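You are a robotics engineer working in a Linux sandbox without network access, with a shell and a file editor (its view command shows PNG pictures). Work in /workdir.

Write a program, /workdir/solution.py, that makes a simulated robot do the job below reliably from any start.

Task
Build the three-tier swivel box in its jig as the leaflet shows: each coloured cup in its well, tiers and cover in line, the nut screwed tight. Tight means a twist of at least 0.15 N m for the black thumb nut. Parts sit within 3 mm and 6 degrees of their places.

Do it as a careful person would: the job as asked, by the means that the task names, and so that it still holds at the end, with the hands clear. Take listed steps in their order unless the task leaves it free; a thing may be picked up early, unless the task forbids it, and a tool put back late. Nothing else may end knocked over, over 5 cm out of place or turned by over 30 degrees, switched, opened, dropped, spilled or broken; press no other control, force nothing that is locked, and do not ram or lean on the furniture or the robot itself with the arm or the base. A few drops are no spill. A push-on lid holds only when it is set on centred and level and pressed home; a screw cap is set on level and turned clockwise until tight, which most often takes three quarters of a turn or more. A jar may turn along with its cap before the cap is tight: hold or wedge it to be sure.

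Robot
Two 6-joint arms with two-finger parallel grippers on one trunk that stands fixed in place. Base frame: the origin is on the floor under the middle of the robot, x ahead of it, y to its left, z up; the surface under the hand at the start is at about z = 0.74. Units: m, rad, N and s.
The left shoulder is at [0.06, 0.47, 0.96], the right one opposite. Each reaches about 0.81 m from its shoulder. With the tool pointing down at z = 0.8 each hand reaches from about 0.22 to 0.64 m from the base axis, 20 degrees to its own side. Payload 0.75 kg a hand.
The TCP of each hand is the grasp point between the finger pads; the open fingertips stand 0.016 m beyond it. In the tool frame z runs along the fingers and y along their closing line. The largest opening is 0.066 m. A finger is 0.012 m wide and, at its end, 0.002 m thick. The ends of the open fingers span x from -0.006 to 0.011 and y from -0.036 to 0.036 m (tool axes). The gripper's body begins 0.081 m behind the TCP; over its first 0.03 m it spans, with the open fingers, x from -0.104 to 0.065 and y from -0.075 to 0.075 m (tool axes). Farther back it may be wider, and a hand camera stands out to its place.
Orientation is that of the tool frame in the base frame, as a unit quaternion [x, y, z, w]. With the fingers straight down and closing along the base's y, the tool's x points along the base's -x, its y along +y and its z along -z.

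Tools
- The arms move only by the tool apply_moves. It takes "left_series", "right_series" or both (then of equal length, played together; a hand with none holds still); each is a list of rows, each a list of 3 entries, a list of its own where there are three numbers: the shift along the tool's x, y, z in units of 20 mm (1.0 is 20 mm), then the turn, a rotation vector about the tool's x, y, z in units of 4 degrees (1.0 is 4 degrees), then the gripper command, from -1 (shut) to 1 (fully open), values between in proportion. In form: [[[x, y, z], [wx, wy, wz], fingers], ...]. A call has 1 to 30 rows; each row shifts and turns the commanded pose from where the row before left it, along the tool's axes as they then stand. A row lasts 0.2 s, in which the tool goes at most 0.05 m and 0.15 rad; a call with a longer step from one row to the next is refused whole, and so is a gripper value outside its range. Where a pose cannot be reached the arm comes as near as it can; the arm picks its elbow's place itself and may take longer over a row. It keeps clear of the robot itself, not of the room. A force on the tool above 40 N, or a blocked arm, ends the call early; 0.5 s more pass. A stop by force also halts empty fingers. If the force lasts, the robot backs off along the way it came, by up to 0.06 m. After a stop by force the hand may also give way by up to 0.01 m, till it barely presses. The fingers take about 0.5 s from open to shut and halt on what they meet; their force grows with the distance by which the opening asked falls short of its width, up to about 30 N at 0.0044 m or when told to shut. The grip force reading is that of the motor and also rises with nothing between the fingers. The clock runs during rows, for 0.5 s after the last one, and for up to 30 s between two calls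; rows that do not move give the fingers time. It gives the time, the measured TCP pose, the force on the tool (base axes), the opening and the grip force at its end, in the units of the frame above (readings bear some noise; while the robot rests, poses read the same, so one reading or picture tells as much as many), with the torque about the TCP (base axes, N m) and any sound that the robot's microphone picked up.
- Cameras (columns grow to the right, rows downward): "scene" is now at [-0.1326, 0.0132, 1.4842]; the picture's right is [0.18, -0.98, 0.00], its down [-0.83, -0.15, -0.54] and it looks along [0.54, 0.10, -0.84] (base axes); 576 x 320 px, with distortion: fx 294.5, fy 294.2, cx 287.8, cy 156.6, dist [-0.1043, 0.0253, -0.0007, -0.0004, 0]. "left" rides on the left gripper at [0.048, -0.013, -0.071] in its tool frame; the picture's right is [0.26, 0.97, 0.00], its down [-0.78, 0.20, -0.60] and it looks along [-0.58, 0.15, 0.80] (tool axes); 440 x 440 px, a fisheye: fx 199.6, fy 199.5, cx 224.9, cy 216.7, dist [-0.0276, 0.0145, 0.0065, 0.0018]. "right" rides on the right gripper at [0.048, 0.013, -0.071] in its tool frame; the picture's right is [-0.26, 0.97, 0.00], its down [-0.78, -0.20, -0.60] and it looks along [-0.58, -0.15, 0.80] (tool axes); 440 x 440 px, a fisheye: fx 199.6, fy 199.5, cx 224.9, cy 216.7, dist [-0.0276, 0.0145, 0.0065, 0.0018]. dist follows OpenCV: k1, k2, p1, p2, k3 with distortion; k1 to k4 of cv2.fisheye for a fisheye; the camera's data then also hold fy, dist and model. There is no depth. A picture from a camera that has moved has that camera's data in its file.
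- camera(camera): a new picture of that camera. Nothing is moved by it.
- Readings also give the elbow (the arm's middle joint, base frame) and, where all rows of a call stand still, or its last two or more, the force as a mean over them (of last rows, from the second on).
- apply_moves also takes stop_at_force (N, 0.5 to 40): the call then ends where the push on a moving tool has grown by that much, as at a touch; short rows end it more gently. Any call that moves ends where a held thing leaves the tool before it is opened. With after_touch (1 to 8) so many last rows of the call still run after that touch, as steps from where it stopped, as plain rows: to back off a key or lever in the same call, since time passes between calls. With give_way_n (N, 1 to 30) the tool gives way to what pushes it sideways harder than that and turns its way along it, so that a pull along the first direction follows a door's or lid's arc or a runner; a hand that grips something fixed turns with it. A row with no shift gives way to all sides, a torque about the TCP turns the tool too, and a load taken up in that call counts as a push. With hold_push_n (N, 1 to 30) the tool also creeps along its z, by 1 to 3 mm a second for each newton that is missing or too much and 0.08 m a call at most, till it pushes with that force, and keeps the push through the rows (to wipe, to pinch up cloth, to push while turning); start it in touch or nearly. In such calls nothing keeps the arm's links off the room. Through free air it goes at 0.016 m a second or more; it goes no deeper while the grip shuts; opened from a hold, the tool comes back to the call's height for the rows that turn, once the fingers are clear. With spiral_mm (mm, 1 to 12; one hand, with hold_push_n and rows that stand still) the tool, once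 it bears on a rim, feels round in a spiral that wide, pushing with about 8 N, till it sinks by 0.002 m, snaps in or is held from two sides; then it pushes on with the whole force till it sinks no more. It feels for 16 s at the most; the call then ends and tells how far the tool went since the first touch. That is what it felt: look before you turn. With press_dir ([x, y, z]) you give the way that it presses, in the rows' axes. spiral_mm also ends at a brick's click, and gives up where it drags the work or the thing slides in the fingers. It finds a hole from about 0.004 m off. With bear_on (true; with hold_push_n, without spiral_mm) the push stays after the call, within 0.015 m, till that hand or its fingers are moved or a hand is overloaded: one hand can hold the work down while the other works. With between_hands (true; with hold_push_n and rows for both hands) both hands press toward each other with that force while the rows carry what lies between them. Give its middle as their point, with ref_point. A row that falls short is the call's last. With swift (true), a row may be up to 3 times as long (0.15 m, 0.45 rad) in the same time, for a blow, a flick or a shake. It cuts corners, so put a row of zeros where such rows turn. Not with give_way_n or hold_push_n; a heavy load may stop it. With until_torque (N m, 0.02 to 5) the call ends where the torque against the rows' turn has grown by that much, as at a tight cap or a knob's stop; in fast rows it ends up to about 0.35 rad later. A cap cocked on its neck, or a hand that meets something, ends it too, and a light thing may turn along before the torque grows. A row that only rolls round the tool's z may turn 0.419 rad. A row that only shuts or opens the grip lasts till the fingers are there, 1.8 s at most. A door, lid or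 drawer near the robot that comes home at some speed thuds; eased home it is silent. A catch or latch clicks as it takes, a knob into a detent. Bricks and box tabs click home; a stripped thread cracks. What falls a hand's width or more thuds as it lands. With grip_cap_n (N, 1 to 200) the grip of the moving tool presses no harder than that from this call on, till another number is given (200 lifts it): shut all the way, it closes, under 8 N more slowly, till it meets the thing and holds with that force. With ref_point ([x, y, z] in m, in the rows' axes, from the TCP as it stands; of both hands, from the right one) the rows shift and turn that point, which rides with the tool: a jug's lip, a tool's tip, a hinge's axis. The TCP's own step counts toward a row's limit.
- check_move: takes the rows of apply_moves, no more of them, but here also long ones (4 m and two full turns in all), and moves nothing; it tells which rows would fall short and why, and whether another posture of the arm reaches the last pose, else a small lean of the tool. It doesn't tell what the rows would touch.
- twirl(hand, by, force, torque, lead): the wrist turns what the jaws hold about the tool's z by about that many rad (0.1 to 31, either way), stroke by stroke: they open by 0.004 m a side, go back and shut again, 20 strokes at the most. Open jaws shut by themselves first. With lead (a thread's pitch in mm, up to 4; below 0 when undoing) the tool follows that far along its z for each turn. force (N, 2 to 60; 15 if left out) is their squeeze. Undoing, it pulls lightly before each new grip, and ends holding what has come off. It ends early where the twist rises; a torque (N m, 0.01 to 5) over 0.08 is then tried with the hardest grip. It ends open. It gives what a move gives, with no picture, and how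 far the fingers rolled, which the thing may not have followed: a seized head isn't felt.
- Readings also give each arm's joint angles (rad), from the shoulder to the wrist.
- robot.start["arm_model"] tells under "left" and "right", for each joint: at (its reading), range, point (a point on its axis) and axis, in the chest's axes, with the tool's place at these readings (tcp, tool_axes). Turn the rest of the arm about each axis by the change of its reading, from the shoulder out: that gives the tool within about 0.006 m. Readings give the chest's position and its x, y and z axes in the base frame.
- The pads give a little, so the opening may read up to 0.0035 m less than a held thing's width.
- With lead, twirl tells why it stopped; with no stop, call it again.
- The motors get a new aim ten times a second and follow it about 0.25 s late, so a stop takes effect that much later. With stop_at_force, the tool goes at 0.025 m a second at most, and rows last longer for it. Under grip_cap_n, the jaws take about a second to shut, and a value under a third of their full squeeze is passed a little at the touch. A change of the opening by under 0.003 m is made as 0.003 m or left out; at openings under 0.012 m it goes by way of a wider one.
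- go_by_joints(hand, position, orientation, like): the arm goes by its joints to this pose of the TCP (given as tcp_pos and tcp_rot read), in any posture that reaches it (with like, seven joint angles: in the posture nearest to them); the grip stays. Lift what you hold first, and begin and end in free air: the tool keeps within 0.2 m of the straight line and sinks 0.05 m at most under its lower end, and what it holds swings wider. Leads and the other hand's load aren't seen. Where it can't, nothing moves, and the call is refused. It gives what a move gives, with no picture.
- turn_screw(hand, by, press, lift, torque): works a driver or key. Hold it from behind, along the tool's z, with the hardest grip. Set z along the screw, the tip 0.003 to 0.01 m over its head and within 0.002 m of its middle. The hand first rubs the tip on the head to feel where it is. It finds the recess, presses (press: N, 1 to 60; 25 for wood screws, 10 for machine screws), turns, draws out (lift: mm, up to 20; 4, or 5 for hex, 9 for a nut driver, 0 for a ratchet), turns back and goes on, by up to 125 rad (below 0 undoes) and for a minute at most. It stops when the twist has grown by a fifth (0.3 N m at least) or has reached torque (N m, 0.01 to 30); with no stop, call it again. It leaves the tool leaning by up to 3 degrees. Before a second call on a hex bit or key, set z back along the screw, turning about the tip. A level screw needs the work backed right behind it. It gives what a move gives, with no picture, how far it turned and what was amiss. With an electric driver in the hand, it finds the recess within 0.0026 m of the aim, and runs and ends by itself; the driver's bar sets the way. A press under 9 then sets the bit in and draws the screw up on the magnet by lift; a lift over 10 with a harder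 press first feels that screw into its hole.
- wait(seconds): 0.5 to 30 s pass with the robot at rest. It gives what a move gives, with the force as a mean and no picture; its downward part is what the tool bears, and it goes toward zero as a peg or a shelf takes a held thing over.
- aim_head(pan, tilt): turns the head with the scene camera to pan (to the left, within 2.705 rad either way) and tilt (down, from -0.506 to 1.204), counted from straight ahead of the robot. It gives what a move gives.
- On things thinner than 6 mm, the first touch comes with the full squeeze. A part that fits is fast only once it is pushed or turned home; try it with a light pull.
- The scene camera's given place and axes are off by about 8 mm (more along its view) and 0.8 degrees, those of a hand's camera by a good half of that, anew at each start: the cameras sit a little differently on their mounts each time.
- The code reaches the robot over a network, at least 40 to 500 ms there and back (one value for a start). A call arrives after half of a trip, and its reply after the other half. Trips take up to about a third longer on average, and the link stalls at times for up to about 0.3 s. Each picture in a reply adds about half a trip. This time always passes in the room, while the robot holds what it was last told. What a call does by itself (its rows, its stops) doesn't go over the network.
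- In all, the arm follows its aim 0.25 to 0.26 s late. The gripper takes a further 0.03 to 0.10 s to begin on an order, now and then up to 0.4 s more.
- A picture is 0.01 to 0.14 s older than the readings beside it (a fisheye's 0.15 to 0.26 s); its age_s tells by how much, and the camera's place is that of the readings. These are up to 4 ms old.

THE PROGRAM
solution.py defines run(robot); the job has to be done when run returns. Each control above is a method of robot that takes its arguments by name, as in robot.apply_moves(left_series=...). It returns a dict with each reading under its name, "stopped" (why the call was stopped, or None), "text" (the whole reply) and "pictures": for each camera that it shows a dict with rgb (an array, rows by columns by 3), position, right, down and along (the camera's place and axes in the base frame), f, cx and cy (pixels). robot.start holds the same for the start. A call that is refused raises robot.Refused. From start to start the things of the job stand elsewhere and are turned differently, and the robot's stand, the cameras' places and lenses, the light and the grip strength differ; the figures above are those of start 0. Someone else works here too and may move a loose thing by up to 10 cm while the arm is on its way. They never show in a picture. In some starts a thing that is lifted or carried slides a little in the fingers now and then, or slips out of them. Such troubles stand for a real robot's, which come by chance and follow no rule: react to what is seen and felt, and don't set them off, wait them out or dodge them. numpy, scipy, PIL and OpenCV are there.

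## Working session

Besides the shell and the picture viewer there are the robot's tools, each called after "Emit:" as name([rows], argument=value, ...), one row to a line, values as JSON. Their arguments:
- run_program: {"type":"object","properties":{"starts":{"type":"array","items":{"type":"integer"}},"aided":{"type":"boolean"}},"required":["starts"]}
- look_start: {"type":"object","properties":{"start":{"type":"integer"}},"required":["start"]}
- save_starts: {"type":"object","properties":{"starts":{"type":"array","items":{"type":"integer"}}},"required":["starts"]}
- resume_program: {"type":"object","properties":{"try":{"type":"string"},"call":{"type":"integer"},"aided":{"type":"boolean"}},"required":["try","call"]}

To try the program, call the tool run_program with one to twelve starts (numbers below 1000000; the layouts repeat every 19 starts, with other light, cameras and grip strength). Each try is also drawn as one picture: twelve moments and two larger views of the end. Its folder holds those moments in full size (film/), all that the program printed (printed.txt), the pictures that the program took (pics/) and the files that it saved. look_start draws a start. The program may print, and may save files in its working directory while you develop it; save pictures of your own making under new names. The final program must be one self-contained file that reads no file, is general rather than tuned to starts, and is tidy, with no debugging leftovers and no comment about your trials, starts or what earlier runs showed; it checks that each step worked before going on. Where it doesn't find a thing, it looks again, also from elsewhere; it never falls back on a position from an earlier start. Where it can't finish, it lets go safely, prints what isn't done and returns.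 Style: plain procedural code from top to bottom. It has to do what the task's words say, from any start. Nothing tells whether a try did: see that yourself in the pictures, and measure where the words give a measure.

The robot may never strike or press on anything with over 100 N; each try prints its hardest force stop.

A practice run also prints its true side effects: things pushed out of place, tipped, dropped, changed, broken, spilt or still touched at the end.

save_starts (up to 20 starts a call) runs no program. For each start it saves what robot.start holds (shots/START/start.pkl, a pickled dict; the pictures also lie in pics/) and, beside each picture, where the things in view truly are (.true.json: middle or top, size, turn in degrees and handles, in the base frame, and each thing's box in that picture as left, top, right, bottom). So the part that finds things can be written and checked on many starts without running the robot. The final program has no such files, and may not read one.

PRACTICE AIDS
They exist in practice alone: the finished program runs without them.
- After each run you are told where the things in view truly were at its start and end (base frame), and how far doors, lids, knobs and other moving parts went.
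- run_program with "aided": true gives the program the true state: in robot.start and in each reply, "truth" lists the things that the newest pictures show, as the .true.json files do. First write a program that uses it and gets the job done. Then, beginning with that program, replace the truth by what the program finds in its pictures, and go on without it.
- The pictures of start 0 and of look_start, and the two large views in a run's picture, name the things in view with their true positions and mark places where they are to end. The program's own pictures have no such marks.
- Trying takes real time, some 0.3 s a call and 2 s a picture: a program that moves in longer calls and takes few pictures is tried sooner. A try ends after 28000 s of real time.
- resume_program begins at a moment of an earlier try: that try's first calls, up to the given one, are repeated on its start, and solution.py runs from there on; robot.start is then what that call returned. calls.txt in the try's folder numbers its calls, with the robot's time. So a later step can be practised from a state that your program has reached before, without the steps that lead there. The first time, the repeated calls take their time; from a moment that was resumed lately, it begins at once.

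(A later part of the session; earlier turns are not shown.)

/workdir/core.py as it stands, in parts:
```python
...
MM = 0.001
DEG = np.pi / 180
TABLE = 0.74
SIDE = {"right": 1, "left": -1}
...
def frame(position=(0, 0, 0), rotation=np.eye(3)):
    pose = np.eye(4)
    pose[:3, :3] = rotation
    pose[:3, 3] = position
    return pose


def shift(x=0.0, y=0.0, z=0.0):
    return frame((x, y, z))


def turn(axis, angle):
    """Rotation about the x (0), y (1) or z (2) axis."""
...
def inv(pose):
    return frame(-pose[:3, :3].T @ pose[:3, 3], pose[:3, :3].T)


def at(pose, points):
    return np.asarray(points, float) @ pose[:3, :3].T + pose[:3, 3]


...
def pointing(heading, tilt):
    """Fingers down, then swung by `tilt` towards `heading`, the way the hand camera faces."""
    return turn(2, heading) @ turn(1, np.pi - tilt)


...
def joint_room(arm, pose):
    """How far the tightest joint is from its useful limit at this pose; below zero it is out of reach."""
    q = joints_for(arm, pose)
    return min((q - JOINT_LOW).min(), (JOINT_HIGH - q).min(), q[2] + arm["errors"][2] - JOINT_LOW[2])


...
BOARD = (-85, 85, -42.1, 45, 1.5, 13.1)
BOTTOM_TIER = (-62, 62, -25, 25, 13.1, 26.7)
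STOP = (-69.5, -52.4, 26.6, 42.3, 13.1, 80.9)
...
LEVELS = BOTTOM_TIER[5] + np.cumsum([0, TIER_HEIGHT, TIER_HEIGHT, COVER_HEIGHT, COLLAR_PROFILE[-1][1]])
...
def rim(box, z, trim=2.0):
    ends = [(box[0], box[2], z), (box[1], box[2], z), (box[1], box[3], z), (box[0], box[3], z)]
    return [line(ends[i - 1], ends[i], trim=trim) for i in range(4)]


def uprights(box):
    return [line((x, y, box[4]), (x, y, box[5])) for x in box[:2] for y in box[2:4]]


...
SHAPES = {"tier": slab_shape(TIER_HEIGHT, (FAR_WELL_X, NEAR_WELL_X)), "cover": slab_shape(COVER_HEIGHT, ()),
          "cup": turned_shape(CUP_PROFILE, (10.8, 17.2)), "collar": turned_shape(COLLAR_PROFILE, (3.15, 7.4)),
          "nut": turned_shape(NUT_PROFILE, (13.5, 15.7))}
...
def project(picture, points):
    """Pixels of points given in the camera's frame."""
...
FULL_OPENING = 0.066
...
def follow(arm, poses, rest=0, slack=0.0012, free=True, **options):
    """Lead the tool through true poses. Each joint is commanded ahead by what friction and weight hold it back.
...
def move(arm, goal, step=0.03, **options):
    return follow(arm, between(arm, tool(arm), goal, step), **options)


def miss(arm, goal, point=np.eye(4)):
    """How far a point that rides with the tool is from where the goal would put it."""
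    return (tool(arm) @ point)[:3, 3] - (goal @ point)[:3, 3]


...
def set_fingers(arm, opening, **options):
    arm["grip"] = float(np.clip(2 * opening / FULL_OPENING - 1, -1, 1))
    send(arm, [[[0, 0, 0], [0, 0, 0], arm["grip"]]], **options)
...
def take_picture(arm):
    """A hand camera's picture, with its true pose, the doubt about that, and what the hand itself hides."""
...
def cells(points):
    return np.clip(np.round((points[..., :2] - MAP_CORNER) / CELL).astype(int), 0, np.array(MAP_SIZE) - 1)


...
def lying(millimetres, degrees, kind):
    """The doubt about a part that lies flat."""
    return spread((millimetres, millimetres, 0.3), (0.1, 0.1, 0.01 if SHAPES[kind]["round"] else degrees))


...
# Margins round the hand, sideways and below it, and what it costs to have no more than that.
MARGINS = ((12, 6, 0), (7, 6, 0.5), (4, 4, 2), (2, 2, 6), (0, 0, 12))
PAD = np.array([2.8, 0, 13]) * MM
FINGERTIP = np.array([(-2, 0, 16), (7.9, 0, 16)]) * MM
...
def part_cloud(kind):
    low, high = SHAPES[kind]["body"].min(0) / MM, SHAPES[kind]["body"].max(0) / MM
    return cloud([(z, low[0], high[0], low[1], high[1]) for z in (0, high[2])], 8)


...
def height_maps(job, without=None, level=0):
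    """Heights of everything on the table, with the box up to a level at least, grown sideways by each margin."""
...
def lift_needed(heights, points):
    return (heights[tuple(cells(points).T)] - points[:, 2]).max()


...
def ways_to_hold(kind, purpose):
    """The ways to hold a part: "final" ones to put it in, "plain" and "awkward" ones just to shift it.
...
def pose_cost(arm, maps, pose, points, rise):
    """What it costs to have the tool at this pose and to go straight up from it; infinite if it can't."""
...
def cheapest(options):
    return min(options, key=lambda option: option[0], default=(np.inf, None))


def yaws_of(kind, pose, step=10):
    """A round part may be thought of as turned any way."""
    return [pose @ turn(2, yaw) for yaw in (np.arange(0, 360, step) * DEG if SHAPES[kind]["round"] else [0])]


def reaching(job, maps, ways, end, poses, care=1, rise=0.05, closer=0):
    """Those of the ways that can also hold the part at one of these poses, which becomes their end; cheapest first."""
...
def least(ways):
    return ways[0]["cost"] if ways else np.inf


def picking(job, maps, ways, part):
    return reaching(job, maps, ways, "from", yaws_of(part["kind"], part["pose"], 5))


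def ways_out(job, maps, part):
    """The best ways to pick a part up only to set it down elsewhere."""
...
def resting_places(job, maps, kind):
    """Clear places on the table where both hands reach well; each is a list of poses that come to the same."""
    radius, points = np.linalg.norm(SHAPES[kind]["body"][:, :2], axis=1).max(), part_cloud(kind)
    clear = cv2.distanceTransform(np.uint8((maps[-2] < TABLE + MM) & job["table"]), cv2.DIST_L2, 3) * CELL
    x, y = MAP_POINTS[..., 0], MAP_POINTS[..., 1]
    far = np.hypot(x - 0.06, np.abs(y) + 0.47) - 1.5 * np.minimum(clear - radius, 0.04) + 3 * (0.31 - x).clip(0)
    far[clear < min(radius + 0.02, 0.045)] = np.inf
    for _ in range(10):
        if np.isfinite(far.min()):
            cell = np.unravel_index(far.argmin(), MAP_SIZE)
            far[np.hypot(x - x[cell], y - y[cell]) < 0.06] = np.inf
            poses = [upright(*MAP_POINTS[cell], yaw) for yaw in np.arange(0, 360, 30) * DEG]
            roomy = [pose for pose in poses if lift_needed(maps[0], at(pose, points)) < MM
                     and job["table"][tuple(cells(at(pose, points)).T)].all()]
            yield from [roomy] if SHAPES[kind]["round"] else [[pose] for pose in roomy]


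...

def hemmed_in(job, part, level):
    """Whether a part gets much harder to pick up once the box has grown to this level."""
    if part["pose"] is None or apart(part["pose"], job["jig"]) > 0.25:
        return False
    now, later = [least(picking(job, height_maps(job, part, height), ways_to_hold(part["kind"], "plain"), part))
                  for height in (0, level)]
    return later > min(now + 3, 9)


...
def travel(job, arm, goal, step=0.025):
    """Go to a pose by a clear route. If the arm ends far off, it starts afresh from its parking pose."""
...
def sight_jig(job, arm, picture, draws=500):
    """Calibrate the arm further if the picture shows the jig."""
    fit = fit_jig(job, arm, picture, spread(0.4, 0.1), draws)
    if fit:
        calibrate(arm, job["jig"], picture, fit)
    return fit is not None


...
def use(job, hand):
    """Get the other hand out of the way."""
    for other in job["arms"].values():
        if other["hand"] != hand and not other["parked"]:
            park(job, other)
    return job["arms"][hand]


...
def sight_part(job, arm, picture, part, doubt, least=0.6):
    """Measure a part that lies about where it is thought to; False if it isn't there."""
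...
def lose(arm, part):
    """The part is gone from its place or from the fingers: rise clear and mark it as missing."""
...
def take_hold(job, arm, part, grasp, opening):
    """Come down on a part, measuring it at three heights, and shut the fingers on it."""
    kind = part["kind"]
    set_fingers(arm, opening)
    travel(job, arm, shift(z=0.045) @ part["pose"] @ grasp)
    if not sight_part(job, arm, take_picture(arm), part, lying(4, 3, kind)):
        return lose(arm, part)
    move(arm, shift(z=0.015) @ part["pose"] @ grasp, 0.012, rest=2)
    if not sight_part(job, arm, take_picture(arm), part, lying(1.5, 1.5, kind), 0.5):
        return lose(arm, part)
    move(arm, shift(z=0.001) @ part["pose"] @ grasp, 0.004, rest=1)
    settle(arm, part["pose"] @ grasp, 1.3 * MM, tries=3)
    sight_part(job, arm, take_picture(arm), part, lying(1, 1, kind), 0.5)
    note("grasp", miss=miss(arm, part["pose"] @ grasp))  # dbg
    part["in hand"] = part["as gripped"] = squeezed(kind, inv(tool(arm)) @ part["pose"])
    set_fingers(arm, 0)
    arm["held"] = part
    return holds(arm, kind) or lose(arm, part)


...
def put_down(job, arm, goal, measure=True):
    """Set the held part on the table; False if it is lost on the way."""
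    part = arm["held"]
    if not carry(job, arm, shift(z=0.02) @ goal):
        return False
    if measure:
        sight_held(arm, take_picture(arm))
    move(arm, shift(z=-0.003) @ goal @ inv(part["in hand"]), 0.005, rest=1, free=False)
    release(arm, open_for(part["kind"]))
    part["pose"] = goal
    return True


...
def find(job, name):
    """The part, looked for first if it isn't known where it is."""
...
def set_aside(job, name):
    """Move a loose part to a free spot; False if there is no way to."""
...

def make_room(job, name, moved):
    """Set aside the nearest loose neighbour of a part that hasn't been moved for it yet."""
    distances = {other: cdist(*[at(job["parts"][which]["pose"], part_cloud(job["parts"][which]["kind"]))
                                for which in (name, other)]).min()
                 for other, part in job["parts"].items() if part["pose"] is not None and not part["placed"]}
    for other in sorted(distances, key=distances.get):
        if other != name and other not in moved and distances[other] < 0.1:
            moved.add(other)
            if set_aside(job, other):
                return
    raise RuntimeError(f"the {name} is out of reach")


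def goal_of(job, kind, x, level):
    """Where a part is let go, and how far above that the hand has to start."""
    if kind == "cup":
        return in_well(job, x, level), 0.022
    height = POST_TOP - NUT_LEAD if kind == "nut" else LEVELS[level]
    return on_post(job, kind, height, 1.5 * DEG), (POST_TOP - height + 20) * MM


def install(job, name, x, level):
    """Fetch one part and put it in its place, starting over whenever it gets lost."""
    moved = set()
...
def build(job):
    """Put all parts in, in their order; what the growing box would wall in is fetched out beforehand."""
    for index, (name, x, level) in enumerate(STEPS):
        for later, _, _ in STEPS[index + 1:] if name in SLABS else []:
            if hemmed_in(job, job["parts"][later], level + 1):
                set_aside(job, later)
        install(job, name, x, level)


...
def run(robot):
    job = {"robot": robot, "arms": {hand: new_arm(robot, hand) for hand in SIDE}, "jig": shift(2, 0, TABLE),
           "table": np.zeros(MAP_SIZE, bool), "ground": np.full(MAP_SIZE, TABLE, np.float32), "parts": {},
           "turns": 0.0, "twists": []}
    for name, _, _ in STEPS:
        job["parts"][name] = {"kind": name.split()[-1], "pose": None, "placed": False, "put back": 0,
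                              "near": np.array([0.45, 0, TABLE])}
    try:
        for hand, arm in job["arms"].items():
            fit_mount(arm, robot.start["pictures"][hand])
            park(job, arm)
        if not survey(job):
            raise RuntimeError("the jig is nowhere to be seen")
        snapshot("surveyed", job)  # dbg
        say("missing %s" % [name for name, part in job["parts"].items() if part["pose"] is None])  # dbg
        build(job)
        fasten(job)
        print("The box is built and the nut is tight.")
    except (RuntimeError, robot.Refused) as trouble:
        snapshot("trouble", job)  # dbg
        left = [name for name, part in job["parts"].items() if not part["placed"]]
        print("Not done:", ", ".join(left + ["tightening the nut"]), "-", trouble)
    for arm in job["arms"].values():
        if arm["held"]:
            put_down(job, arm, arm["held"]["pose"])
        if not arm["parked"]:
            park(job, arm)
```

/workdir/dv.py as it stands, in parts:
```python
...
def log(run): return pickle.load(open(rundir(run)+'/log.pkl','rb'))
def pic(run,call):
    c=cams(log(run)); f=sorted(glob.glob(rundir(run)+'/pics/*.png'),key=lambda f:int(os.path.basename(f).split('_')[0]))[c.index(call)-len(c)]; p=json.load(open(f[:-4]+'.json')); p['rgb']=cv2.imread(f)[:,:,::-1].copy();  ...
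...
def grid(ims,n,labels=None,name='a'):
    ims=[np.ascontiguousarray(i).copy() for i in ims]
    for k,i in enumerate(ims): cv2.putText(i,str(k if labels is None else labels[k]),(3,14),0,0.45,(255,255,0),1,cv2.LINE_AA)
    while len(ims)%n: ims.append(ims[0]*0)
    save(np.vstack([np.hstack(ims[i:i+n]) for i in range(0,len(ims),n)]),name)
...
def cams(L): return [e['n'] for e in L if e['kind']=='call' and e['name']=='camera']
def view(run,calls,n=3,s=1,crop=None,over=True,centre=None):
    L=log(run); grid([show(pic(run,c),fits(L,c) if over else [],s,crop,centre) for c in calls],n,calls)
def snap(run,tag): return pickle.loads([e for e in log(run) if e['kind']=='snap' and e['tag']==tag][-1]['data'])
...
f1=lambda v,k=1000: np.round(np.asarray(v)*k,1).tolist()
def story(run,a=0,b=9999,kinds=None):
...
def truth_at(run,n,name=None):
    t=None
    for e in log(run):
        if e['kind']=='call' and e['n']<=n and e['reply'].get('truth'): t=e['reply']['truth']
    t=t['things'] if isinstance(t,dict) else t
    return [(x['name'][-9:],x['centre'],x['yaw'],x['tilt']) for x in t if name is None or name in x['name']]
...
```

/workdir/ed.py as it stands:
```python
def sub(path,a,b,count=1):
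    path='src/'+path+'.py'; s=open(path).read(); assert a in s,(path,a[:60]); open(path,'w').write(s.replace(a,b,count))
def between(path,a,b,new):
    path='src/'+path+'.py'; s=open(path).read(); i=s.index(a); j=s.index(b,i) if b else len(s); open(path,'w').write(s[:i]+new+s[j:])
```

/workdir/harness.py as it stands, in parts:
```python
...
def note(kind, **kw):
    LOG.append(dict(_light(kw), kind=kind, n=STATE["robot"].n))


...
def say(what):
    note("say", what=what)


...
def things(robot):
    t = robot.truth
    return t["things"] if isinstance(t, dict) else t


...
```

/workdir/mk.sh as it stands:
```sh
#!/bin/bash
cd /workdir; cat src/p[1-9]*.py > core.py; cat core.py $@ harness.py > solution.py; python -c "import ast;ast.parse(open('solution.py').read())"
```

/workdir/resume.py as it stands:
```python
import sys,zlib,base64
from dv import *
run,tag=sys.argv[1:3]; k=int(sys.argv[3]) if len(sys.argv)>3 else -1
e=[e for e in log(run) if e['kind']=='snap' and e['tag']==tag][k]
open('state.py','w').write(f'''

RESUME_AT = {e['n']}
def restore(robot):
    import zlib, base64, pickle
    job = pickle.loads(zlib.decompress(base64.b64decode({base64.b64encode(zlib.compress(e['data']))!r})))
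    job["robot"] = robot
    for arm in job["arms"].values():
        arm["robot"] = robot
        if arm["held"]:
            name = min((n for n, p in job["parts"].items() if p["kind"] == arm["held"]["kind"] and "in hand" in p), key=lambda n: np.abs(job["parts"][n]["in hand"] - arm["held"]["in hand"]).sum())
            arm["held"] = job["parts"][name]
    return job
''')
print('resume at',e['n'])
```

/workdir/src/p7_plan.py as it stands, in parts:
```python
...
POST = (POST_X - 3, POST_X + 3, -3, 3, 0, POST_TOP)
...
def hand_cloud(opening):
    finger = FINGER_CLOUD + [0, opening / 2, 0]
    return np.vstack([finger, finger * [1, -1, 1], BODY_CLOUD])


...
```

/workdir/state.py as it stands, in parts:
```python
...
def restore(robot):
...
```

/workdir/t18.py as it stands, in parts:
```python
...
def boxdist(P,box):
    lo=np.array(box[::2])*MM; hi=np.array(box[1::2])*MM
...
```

```bash
cd /workdir && python - <<'E'
from dv import *
run='024_start255'; ims=[]
for e in log(run):
    if e['kind']=='photo':
        p=pic(run,e['call']); g=(255*(p['rgb']/255.)**0.5).astype(np.uint8); s=2
        im=cv2.resize(g,None,fx=s,fy=s,interpolation=cv2.INTER_CUBIC); T=inv(e['cam'])@e['other']
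        for b in ((-32,24,-75,75,-111,-81),(-108,-32,-26,26,-120,-100),(24,66,-24,24,-100,-69),(-30,30,-30,30,-200,-111)):
            pts=np.vstack(rim(b,b[4],0)+rim(b,b[5],0)+uprights(b))[:,:3]
            for q in project(p,at(T,pts)): cv2.circle(im,tuple(int(v) for v in q*s),1,(0,255,0),-1)
        c=project(p,at(T,(0,0,-0.09)))*s
        ims.append(cv2.getRectSubPix(im,(520,560),(float(c[0]),float(c[1])))[::-1,::-1])
grid(ims,3)
E
```

```text
(no output)
```

View /workdir/v/a.png

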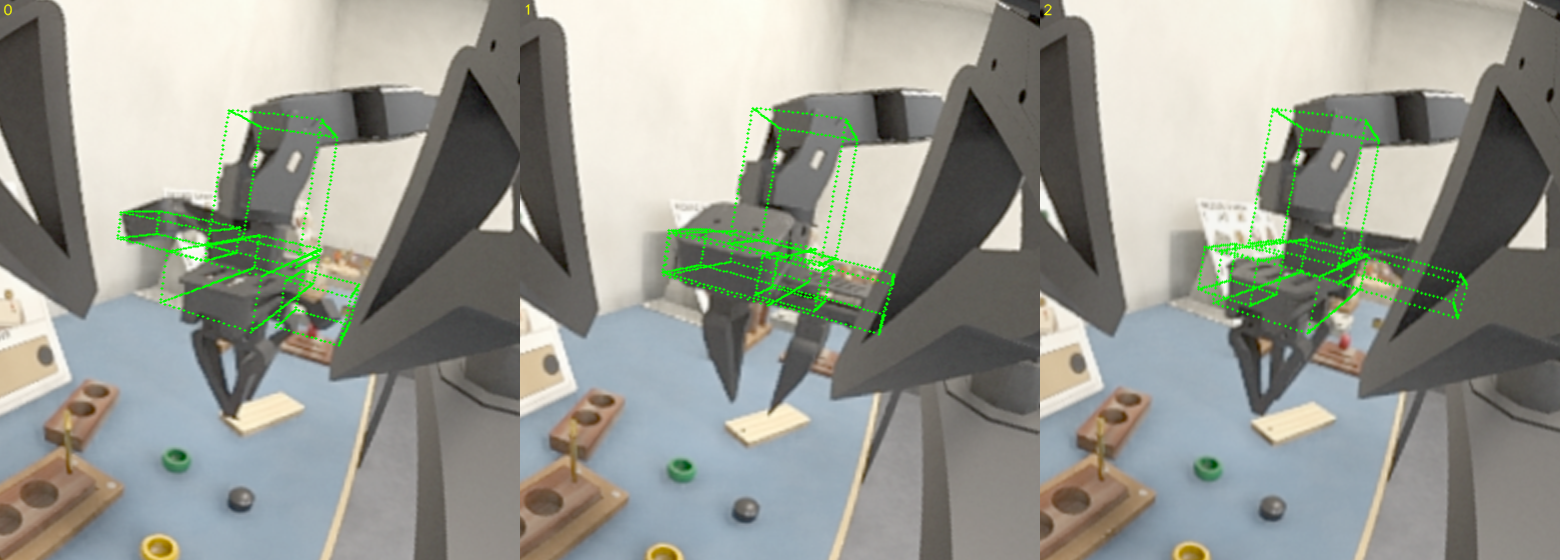

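```bash
cd /workdir && python - <<'E'
from ed import *
sub('p7_plan','''    (-100''','''    (-190, -120, (-24, 24, -24, 24)), (-100''')
E
./mk.sh; sed -n 18,30p src/p7_plan.py; cat > t27.py <<'E'
from t18 import *
job=snap('022_start255','surveyed'); part=job['parts']['collar']; p=part['pose'][:3,3]
rng=np.random.default_rng(0)
def pose_of(v,opening,side):
    h,t,r=v[:3]*DEG
    R=turn(2,h)@turn(0,r)@pointing(0,t)
    tips=np.array([(x,side*(opening/2/MM+y),16) for x in (-2,7.9) for y in (0,2.4)])*MM@R[:3,:3].T
    return frame(p+(0,0,0.007)-tips[tips[:,2].argmin()],R[:3,:3])
def score(arm,v,opening,side,pts,level):
    T=pose_of(v,opening,side); room=min(joint_room(arm,T),joint_room(arm,shift(z=.03)@T))
    if room<0.05: return -1+room,None
    P=at(inv(job['jig'])@T,pts); B=[BOARD,BOTTOM_TIER[:5]+(LEVELS[level],),STOP,POST]
    d=[boxdist(P,b) for b in B]+[P[:,2].min()+0.008]
    return min(d),int(np.argmin(d))
for level in (0,3):
 for hand,arm in job['arms'].items():
  for opening in (0,0.03,0.066):
    pts=hand_cloud(opening); out=[]
    for side in (-1,1):
        V=np.c_[rng.uniform(-180,180,4000),rng.uniform(-70,70,4000),rng.uniform(-50,50,4000)]
        S=[score(arm,v,opening,side,pts,level)[0] for v in V]
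        for v in V[np.argsort(S)[-4:]]:
            s=score(arm,v,opening,side,pts,level)
            for k in range(150):
                w=v+rng.normal(size=3)*4*(1-k/160); t=score(arm,w,opening,side,pts,level)
                if t[0]>s[0]: v,s=w,t
            out.append((round(float(s[0])*1000,1),s[1],side,v.round().astype(int).tolist()))
    print(level,hand,opening,sorted(out,key=lambda o:-o[0])[:3])
E
python t27.py
```

```text
    return np.array(points) * MM


FINGER_CLOUD = cloud([(-80, -25, 23, 5, 30), (-45, -25, 23, 6, 28), (-32, -20, 18, 5, 24), (16, -2.5, 8.5, 0, 2.5)], 7)
BODY_CLOUD = np.vstack([cloud([(back, *sides), (front, *sides)], 10) for back, front, sides in (
    (-111, -81, (-32, 24, -75, 75)), (-80, -70, (-25, 23, -40, 40)), (-120, -100, (-108, -32, -26, 26)),
    (-190, -120, (-24, 24, -24, 24)), (-100, -69, (24, 66, -24, 24)))])


def hand_cloud(opening):
    finger = FINGER_CLOUD + [0, opening / 2, 0]
    return np.vstack([finger, finger * [1, -1, 1], BODY_CLOUD])

0 right 0 [(10.2, 0, 1, [100, 18, -32]), (10.0, 3, 1, [96, 21, -30]), (8.7, 0, -1, [101, 18, -30])]
0 right 0.03 [(8.3, 1, 1, [90, 28, -29]), (8.1, 1, -1, [-6, 14, 43]), (7.9, 1, -1, [-6, 14, 43])]
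0 right 0.066 [(9.6, 1, 1, [52, 39, -3]), (9.5, 1, 1, [56, 40, -6]), (9.4, 3, -1, [-3, 18, 42])]
0 left 0 [(2.6, 2, 1, [14, 2, -47]), (1.0, 2, 1, [10, 6, -43]), (-0.2, 2, 1, [32, -16, -56])]
0 left 0.03 [(2.3, 0, 1, [-47, 50, -13]), (2.0, 2, 1, [175, -45, 7]), (1.9, 2, 1, [-7, 18, -40])]
0 left 0.066 [(11.6, 0, -1, [145, -33, 47]), (11.6, 2, -1, [121, -46, 31]), (11.3, 2, 1, [-42, 40, -43])]
3 right 0 [(-12.8, 1, -1, [183, -17, -38]), (-13.4, 1, -1, [-145, -36, -32]), (-13.4, 1, 1, [177, -15, -38])]
3 right 0.03 [(-11.1, 1, 1, [-168, -25, -33]), (-11.3, 1, -1, [-171, -22, -29]), (-11.7, 1, 1, [173, -10, -46])]
3 right 0.066 [(-10.1, 1, -1, [-173, -22, -21]), (-11.1, 1, 1, [-140, -39, -41]), (-12.6, 1, 1, [-144, -42, -55])]
3 left 0 [(2.1, 2, -1, [11, 4, -48]), (1.5, 2, -1, [8, 6, -46]), (-0.3, 2, 1, [40, -22, -54])]
3 left 0.03 [(4.3, 2, 1, [15, 1, -54]), (0.5, 2, -1, [-168, -3, 47]), (-0.3, 2, -1, [176, -15, 39])]
3 left 0.066 [(11.3, 0, 1, [-23, 29, -55]), (11.2, 1, 1, [-23, 29, -55]), (11.1, 0, 1, [-22, 28, -55])]
```

```bash
cd /workdir && python - <<'E'
from ed import *
P='p7_plan'; H='p9a_hand'; T='p9d_task'
sub(P,'((12, 6, 0), (7, 6, 0.5), (4, 4, 2), (2, 2, 6), (0, 0, 12))','((12, 6, 0), (7, 6, 0.5), (4, 4, 2), (2, 2, 7))')
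sub(P,'(maps[-2] < TABLE + MM)','(maps[-1] < TABLE + MM)')
sub(P,'''def picking(job, maps, ways, part):
    return reaching(job, maps, ways, "from", yaws_of(part["kind"], part["pose"], 5))
''','''def picking(job, maps, ways, part):
    """The ways that pick the part up where it lies; each time the hand was blocked there, it keeps a wider margin."""
    maps = maps[:max(1, len(maps) - part["blocked"])]
    return reaching(job, maps, ways, "from", yaws_of(part["kind"], part["pose"], 5))
''')
sub(P,'def hemmed_in(','''def plan_drag(job, part):
    """The hand, its pose with one open fingertip on a part, and the shift that draws the part into reach; or None."""
    kind, maps, later = part["kind"], height_maps(job, part), height_maps(job, part, 3)
    top, points = at(part["pose"], (0, 0, SHAPES[kind]["height"])), hand_cloud(FULL_OPENING)
    tips = np.vstack([FINGERTIP + (0, side * (FULL_OPENING / 2 + MM), 0) for side in (-1, 1)])
    touches, drags = [], []
    for hand, heading, roll, tilt in product(SIDE, range(0, 360, 10), range(-56, 57, 8), range(-48, 49, 8)):
        rotation = (turn(2, heading * DEG) @ turn(0, roll * DEG) @ pointing(0, tilt * DEG))[:3, :3]
        touch = frame(top - min(tips @ rotation.T, key=lambda tip: tip[2]), rotation)
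        touches.append((pose_cost(job["arms"][hand], maps, touch, points, 0.03), hand, touch))
    touches = sorted(touches, key=lambda touch: touch[0])[:20]
    for heading, length in product(np.arange(0, 360, 20) * DEG, (0.05, 0.09)):
        path = [shift(step * np.cos(heading), step * np.sin(heading)) for step in np.linspace(0, length, 7)[1:]]
        swept = np.vstack([at(step @ part["pose"], part_cloud(kind)) for step in path])
        if lift_needed(maps[-1], swept) > MM or not job["table"][tuple(cells(swept).T)].all():
            continue
        onward = reaching(job, later, ways_to_hold(kind, "plain"), "from", yaws_of(kind, path[-1] @ part["pose"]))
        for cost, hand, touch in touches:
            cost += max(pose_cost(job["arms"][hand], maps, step @ touch, points, 0.03) for step in path)
            drags.append((cost + least(onward) + 10 * length, (hand, touch, path[-1])))
    cost, drag = cheapest(drags)
    return drag if np.isfinite(cost) else None


def hemmed_in(''')
sub(H,'''    move(arm, shift(z=0.001) @ part["pose"] @ grasp, 0.004, rest=1)
''','''    move(arm, shift(z=0.001) @ part["pose"] @ grasp, 0.004, rest=1)
    if miss(arm, part["pose"] @ grasp)[2] > 7 * MM:
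        part["blocked"] += 1
        say("BLOCKED")  # dbg
        return lose(arm, part)
''')
sub(H,'''    part["pose"] = goal
    return True
''','''    part.update(pose=goal, blocked=0)
    return True


def drag_out(job, part):
    """Draw a part that no grasp reaches into the open with one fingertip; False if there is no way to."""
    drag = plan_drag(job, part)
    if drag is None:
        return False
    hand, touch, pull = drag
    say("\\ndrag %s %s %s" % (hand, f1(touch[:3, 2], 1), f1(pull[:3, 3])))  # dbg
    arm, planned = use(job, hand), part["pose"][:3, 3].copy()
    set_fingers(arm, FULL_OPENING)
    travel(job, arm, shift(z=0.03) @ touch)
    for height in (0.008, -0.005):
        picture = take_picture(arm)
        sight_jig(job, arm, picture)
        sight_part(job, arm, picture, part, lying(3, 3, part["kind"]))
        goal = frame(part["pose"][:3, 3] - planned) @ shift(z=height) @ touch
        move(arm, goal, 0.004, rest=2, free=height > 0)
        note("down", miss=miss(arm, goal))  # dbg
    follow(arm, between(arm, goal, pull @ goal, 0.005), rest=1, free=False)
    note("down", miss=miss(arm, pull @ goal))  # dbg
    move(arm, shift(z=0.03) @ pull @ goal, 0.01, rest=1)
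    part.update(pose=None, near=planned + pull[:3, 3], blocked=0)
    return True
''')
between(T,'def make_room(','def goal_of(','''def make_room(job, name, moved):
    """Set aside the nearest loose neighbour of a part that hasn't been moved for it yet, or else drag the part out."""
    distances = {other: cdist(*[at(job["parts"][which]["pose"], part_cloud(job["parts"][which]["kind"]))
                                for which in (name, other)]).min()
                 for other, part in job["parts"].items() if part["pose"] is not None and not part["placed"]}
    for other in sorted(distances, key=distances.get):
        if other != name and other not in moved and distances[other] < 0.1:
            moved.add(other)
            if set_aside(job, other):
                return
    if not drag_out(job, find(job, name)):
        raise RuntimeError(f"the {name} is out of reach")


def fetch_out(job, name, level):
    """Get a part away from the jig if the box would wall it in at this level."""
    for _ in range(3):
        if not hemmed_in(job, job["parts"][name], level) or set_aside(job, name) or not drag_out(job, find(job, name)):
            return
        find(job, name)


''')
sub(T,'''            if hemmed_in(job, job["parts"][later], level + 1):
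                set_aside(job, later)
''','''            fetch_out(job, later, level + 1)
''')
sub(T,'''"put back": 0,
''','''"put back": 0, "blocked": 0,
''')
E
python - <<'E'
from dv import *
print([(k,e['n']) for k,e in enumerate([e for e in log('022_start255') if e['kind']=='snap' and e['tag']=='leg'])])
E
python resume.py 022_start255 surveyed -1 && cat > x1.py <<'E'


def run(robot):
    job = restore(robot)
    for p in job["parts"].values(): p["blocked"] = 0
    fetch_out(job, "collar", 1)
    print(job["parts"]["collar"]["pose"][:3, 3], [t["centre"] for t in things(robot) if "collar" in t["name"]])
E
./mk.sh state.py x1.py
```

```text
[(0, 38), (1, 66), (2, 162), (3, 169), (4, 186), (5, 224), (6, 250), (7, 272), (8, 290), (9, 320), (10, 347), (11, 367)]
resume at 38
```

Emit:
resume_program(try="022_start255", call=38, aided=true)

```text
start 255: the program ran to its end; ended at 78 s after 0 calls; force stops 0; side effects: none; picture: runs/025_start255/film.png
truly, at the start (base frame, m): pale tier middle [0.564, 0.27, 0.751], turned -32.0 degrees; dark tier middle [0.573, -0.174, 0.751], turned 108.0 degrees; swivel cover middle [0.396, -0.34, 0.746], turned 64.0 degrees; little lacquered cup middle [0.389, 0.155, 0.748], turned 15.0 degrees; little lacquered cup middle [0.388, -0.057, 0.748], turned 6.0 degrees; little lacquered cup middle [0.441, -0.177, 0.748], turned -91.0 degrees; little lacquered cup middle [0.418, 0.084, 0.748], turned -173.0 degrees; little lacquered cup middle [0.408, 0.232, 0.748], turned -87.0 degrees; little lacquered cup middle [0.519, 0.129, 0.748], turned 106.0 degrees; black thumb nut middle [0.356, -0.159, 0.752], turned -3.0 degrees; bottom tier middle [0.5, -0.02, 0.793], turned -90.0 degrees
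truly, at the end (base frame, m): pale tier middle [0.564, 0.27, 0.751], turned -32.0 degrees; dark tier middle [0.573, -0.174, 0.751], turned 108.0 degrees; swivel cover middle [0.396, -0.34, 0.746], turned 64.0 degrees; little lacquered cup middle [0.389, 0.155, 0.748], turned 15.0 degrees; little lacquered cup middle [0.388, -0.057, 0.748], turned 6.0 degrees; little lacquered cup middle [0.441, -0.177, 0.748], turned -91.0 degrees; little lacquered cup middle [0.418, 0.084, 0.748], turned -173.0 degrees; little lacquered cup middle [0.408, 0.232, 0.748], turned -87.0 degrees; little lacquered cup middle [0.519, 0.129, 0.748], turned 106.0 degrees; black thumb nut middle [0.356, -0.159, 0.752], turned -3.0 degrees; bottom tier middle [0.5, -0.02, 0.793], turned -90.0 degrees; stepped roof middle [0.4, -0.64, 0.769], turned -90.0 degrees; grooved post middle [0.55, -0.512, 0.797], turned -90.0 degrees; grooved post middle [0.55, -0.578, 0.797], turned 0.0 degrees; grooved post middle [0.55, -0.642, 0.797], turned -90.0 degrees
[0.55803162 0.02157479 0.7399246 ] []
calls 38 t 78.0 cpu 3
```

```bash
cd /workdir && python - <<'E'
from dv import *
run='025_start255'; story(run); c=cams(log(run)); print([(n,truth_at(run,n,'collar')) for n in c]); view(run,c[:3],3)
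E
```

```text
[]Traceback (most recent call last):
  File "<stdin>", line 2, in <module>
  File "/workdir/dv.py", line 32, in view
    L=log(run); grid([show(pic(run,c),fits(L,c) if over else [],s,crop,centre) for c in calls],n,calls)
                ~~~~^^^^^^^^^^^^^^^^^^^^^^^^^^^^^^^^^^^^^^^^^^^^^^^^^^^^^^^^^^^^^^^^^^^^^^^^^^^^^^^^^^^
  File "/workdir/dv.py", line 18, in grid
    save(np.vstack([np.hstack(ims[i:i+n]) for i in range(0,len(ims),n)]),name)
         ~~~~~~~~~^^^^^^^^^^^^^^^^^^^^^^^^^^^^^^^^^^^^^^^^^^^^^^^^^^^^^^
    return _nx.concatenate(arrs, 0, dtype=dtype, casting=casting)
           ~~~~~~~~~~~~~~~^^^^^^^^^^^^^^^^^^^^^^^^^^^^^^^^^^^^^^^
ValueError: need at least one array to concatenate
```

View /workdir/v/a.png

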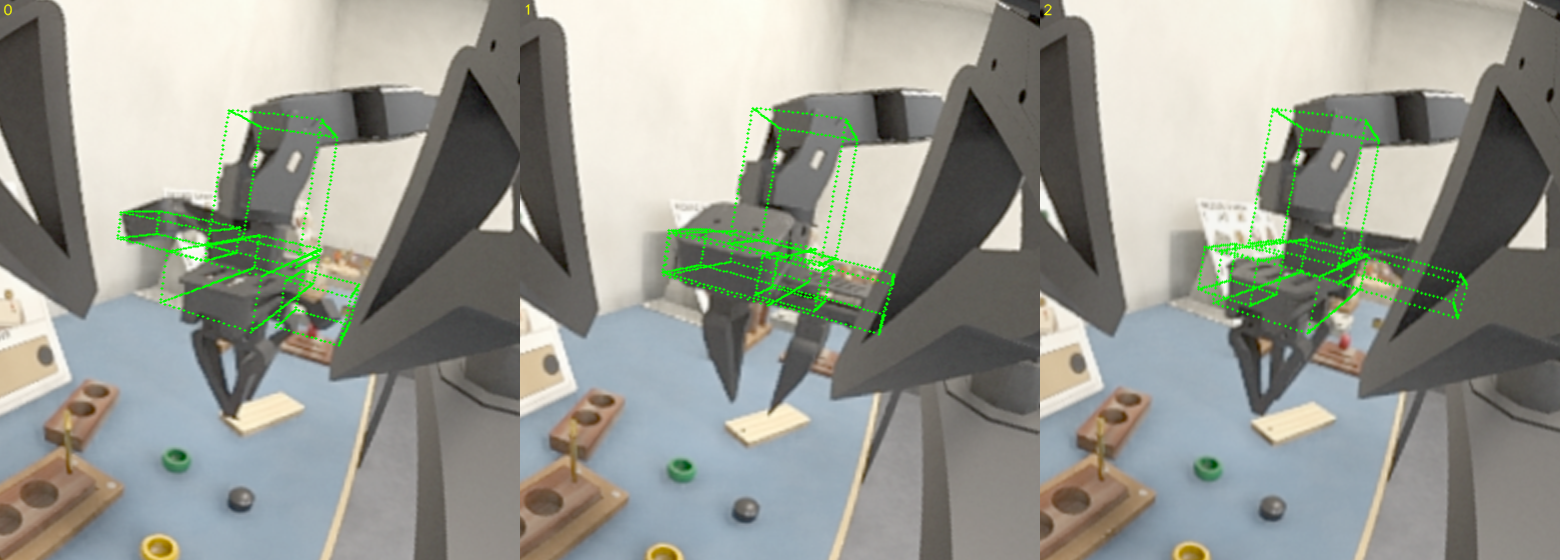

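```bash
cd /workdir && python - <<'E'
from dv import *
job=snap('022_start255','surveyed')
for p in job['parts'].values(): p['blocked']=0
part=job['parts']['collar']; kind='collar'; maps=height_maps(job,part)
print(hemmed_in(job,part,1))
top, points = at(part["pose"], (0, 0, SHAPES[kind]["height"])), hand_cloud(FULL_OPENING)
tips = np.vstack([FINGERTIP + (0, side * (FULL_OPENING / 2 + MM), 0) for side in (-1, 1)])
touches=[]
for hand, heading, roll, tilt in product(SIDE, range(0, 360, 10), range(-56, 57, 8), range(-48, 49, 8)):
    rotation = (turn(2, heading * DEG) @ turn(0, roll * DEG) @ pointing(0, tilt * DEG))[:3, :3]
    touch = frame(top - min(tips @ rotation.T, key=lambda tip: tip[2]), rotation)
    touches.append((pose_cost(job["arms"][hand], maps, touch, points, 0.03), hand, heading,roll,tilt,touch))
touches.sort(key=lambda t:t[0])
for t in touches[:12]: print(round(t[0],1),t[1:5])
for heading in range(0,360,20):
    o=str(heading)
    for length in (0.05,0.09):
        path = [shift(step * np.cos(heading*DEG), step * np.sin(heading*DEG)) for step in np.linspace(0, length, 7)[1:]]
        swept = np.vstack([at(step @ part["pose"], part_cloud(kind)) for step in path])
        o+=' | %.3f %s'%(lift_needed(maps[-1], swept), job["table"][tuple(cells(swept).T)].mean().round(2))
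        o+=' hand %.1f'%min(max(pose_cost(job["arms"][t[1]], maps, step @ t[-1], points, 0.03) for step in path) for t in touches[:20])
    print(o)
E
```

```text
True
1.2 ('left', 330, -48, 40)
1.3 ('left', 310, -32, 48)
2.5 ('left', 310, -24, 48)
2.5 ('right', 0, 48, 16)
2.6 ('left', 320, -40, 48)
2.8 ('right', 60, -8, 40)
2.9 ('left', 320, -48, 48)
2.9 ('left', 130, 32, -48)
2.9 ('left', 350, -56, 24)
2.9 ('left', 110, 24, -48)
3.0 ('left', 330, -56, 40)
3.1 ('left', 300, -24, 48)
0 | 0.000 0.94 hand inf | 0.090 0.72 hand inf
20 | 0.000 0.92 hand inf | 0.080 0.73 hand inf
40 | 0.000 0.93 hand 8.5 | 0.040 0.94 hand inf
60 | 0.000 0.93 hand 7.9 | 0.000 0.98 hand inf
80 | 0.000 0.97 hand 7.8 | 0.000 0.98 hand 7.7
100 | 0.000 0.94 hand 1.4 | 0.000 0.98 hand 1.2
120 | 0.081 0.76 hand inf | 0.081 0.83 hand inf
140 | 0.081 0.8 hand inf | 0.081 0.86 hand inf
160 | 0.081 0.83 hand inf | 0.081 0.92 hand inf
180 | 0.027 0.84 hand inf | 0.027 0.91 hand inf
200 | 0.027 0.84 hand inf | 0.027 0.91 hand inf
220 | 0.027 0.8 hand inf | 0.027 0.91 hand inf
240 | 0.013 0.8 hand inf | 0.027 0.84 hand inf
260 | 0.000 0.96 hand inf | 0.013 0.92 hand inf
280 | 0.000 0.95 hand inf | 0.000 1.0 hand inf
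300 | 0.000 0.96 hand inf | 0.000 0.97 hand inf
320 | 0.000 0.95 hand inf | 0.035 0.94 hand inf
340 | 0.000 0.93 hand inf | 0.075 0.76 hand inf
```

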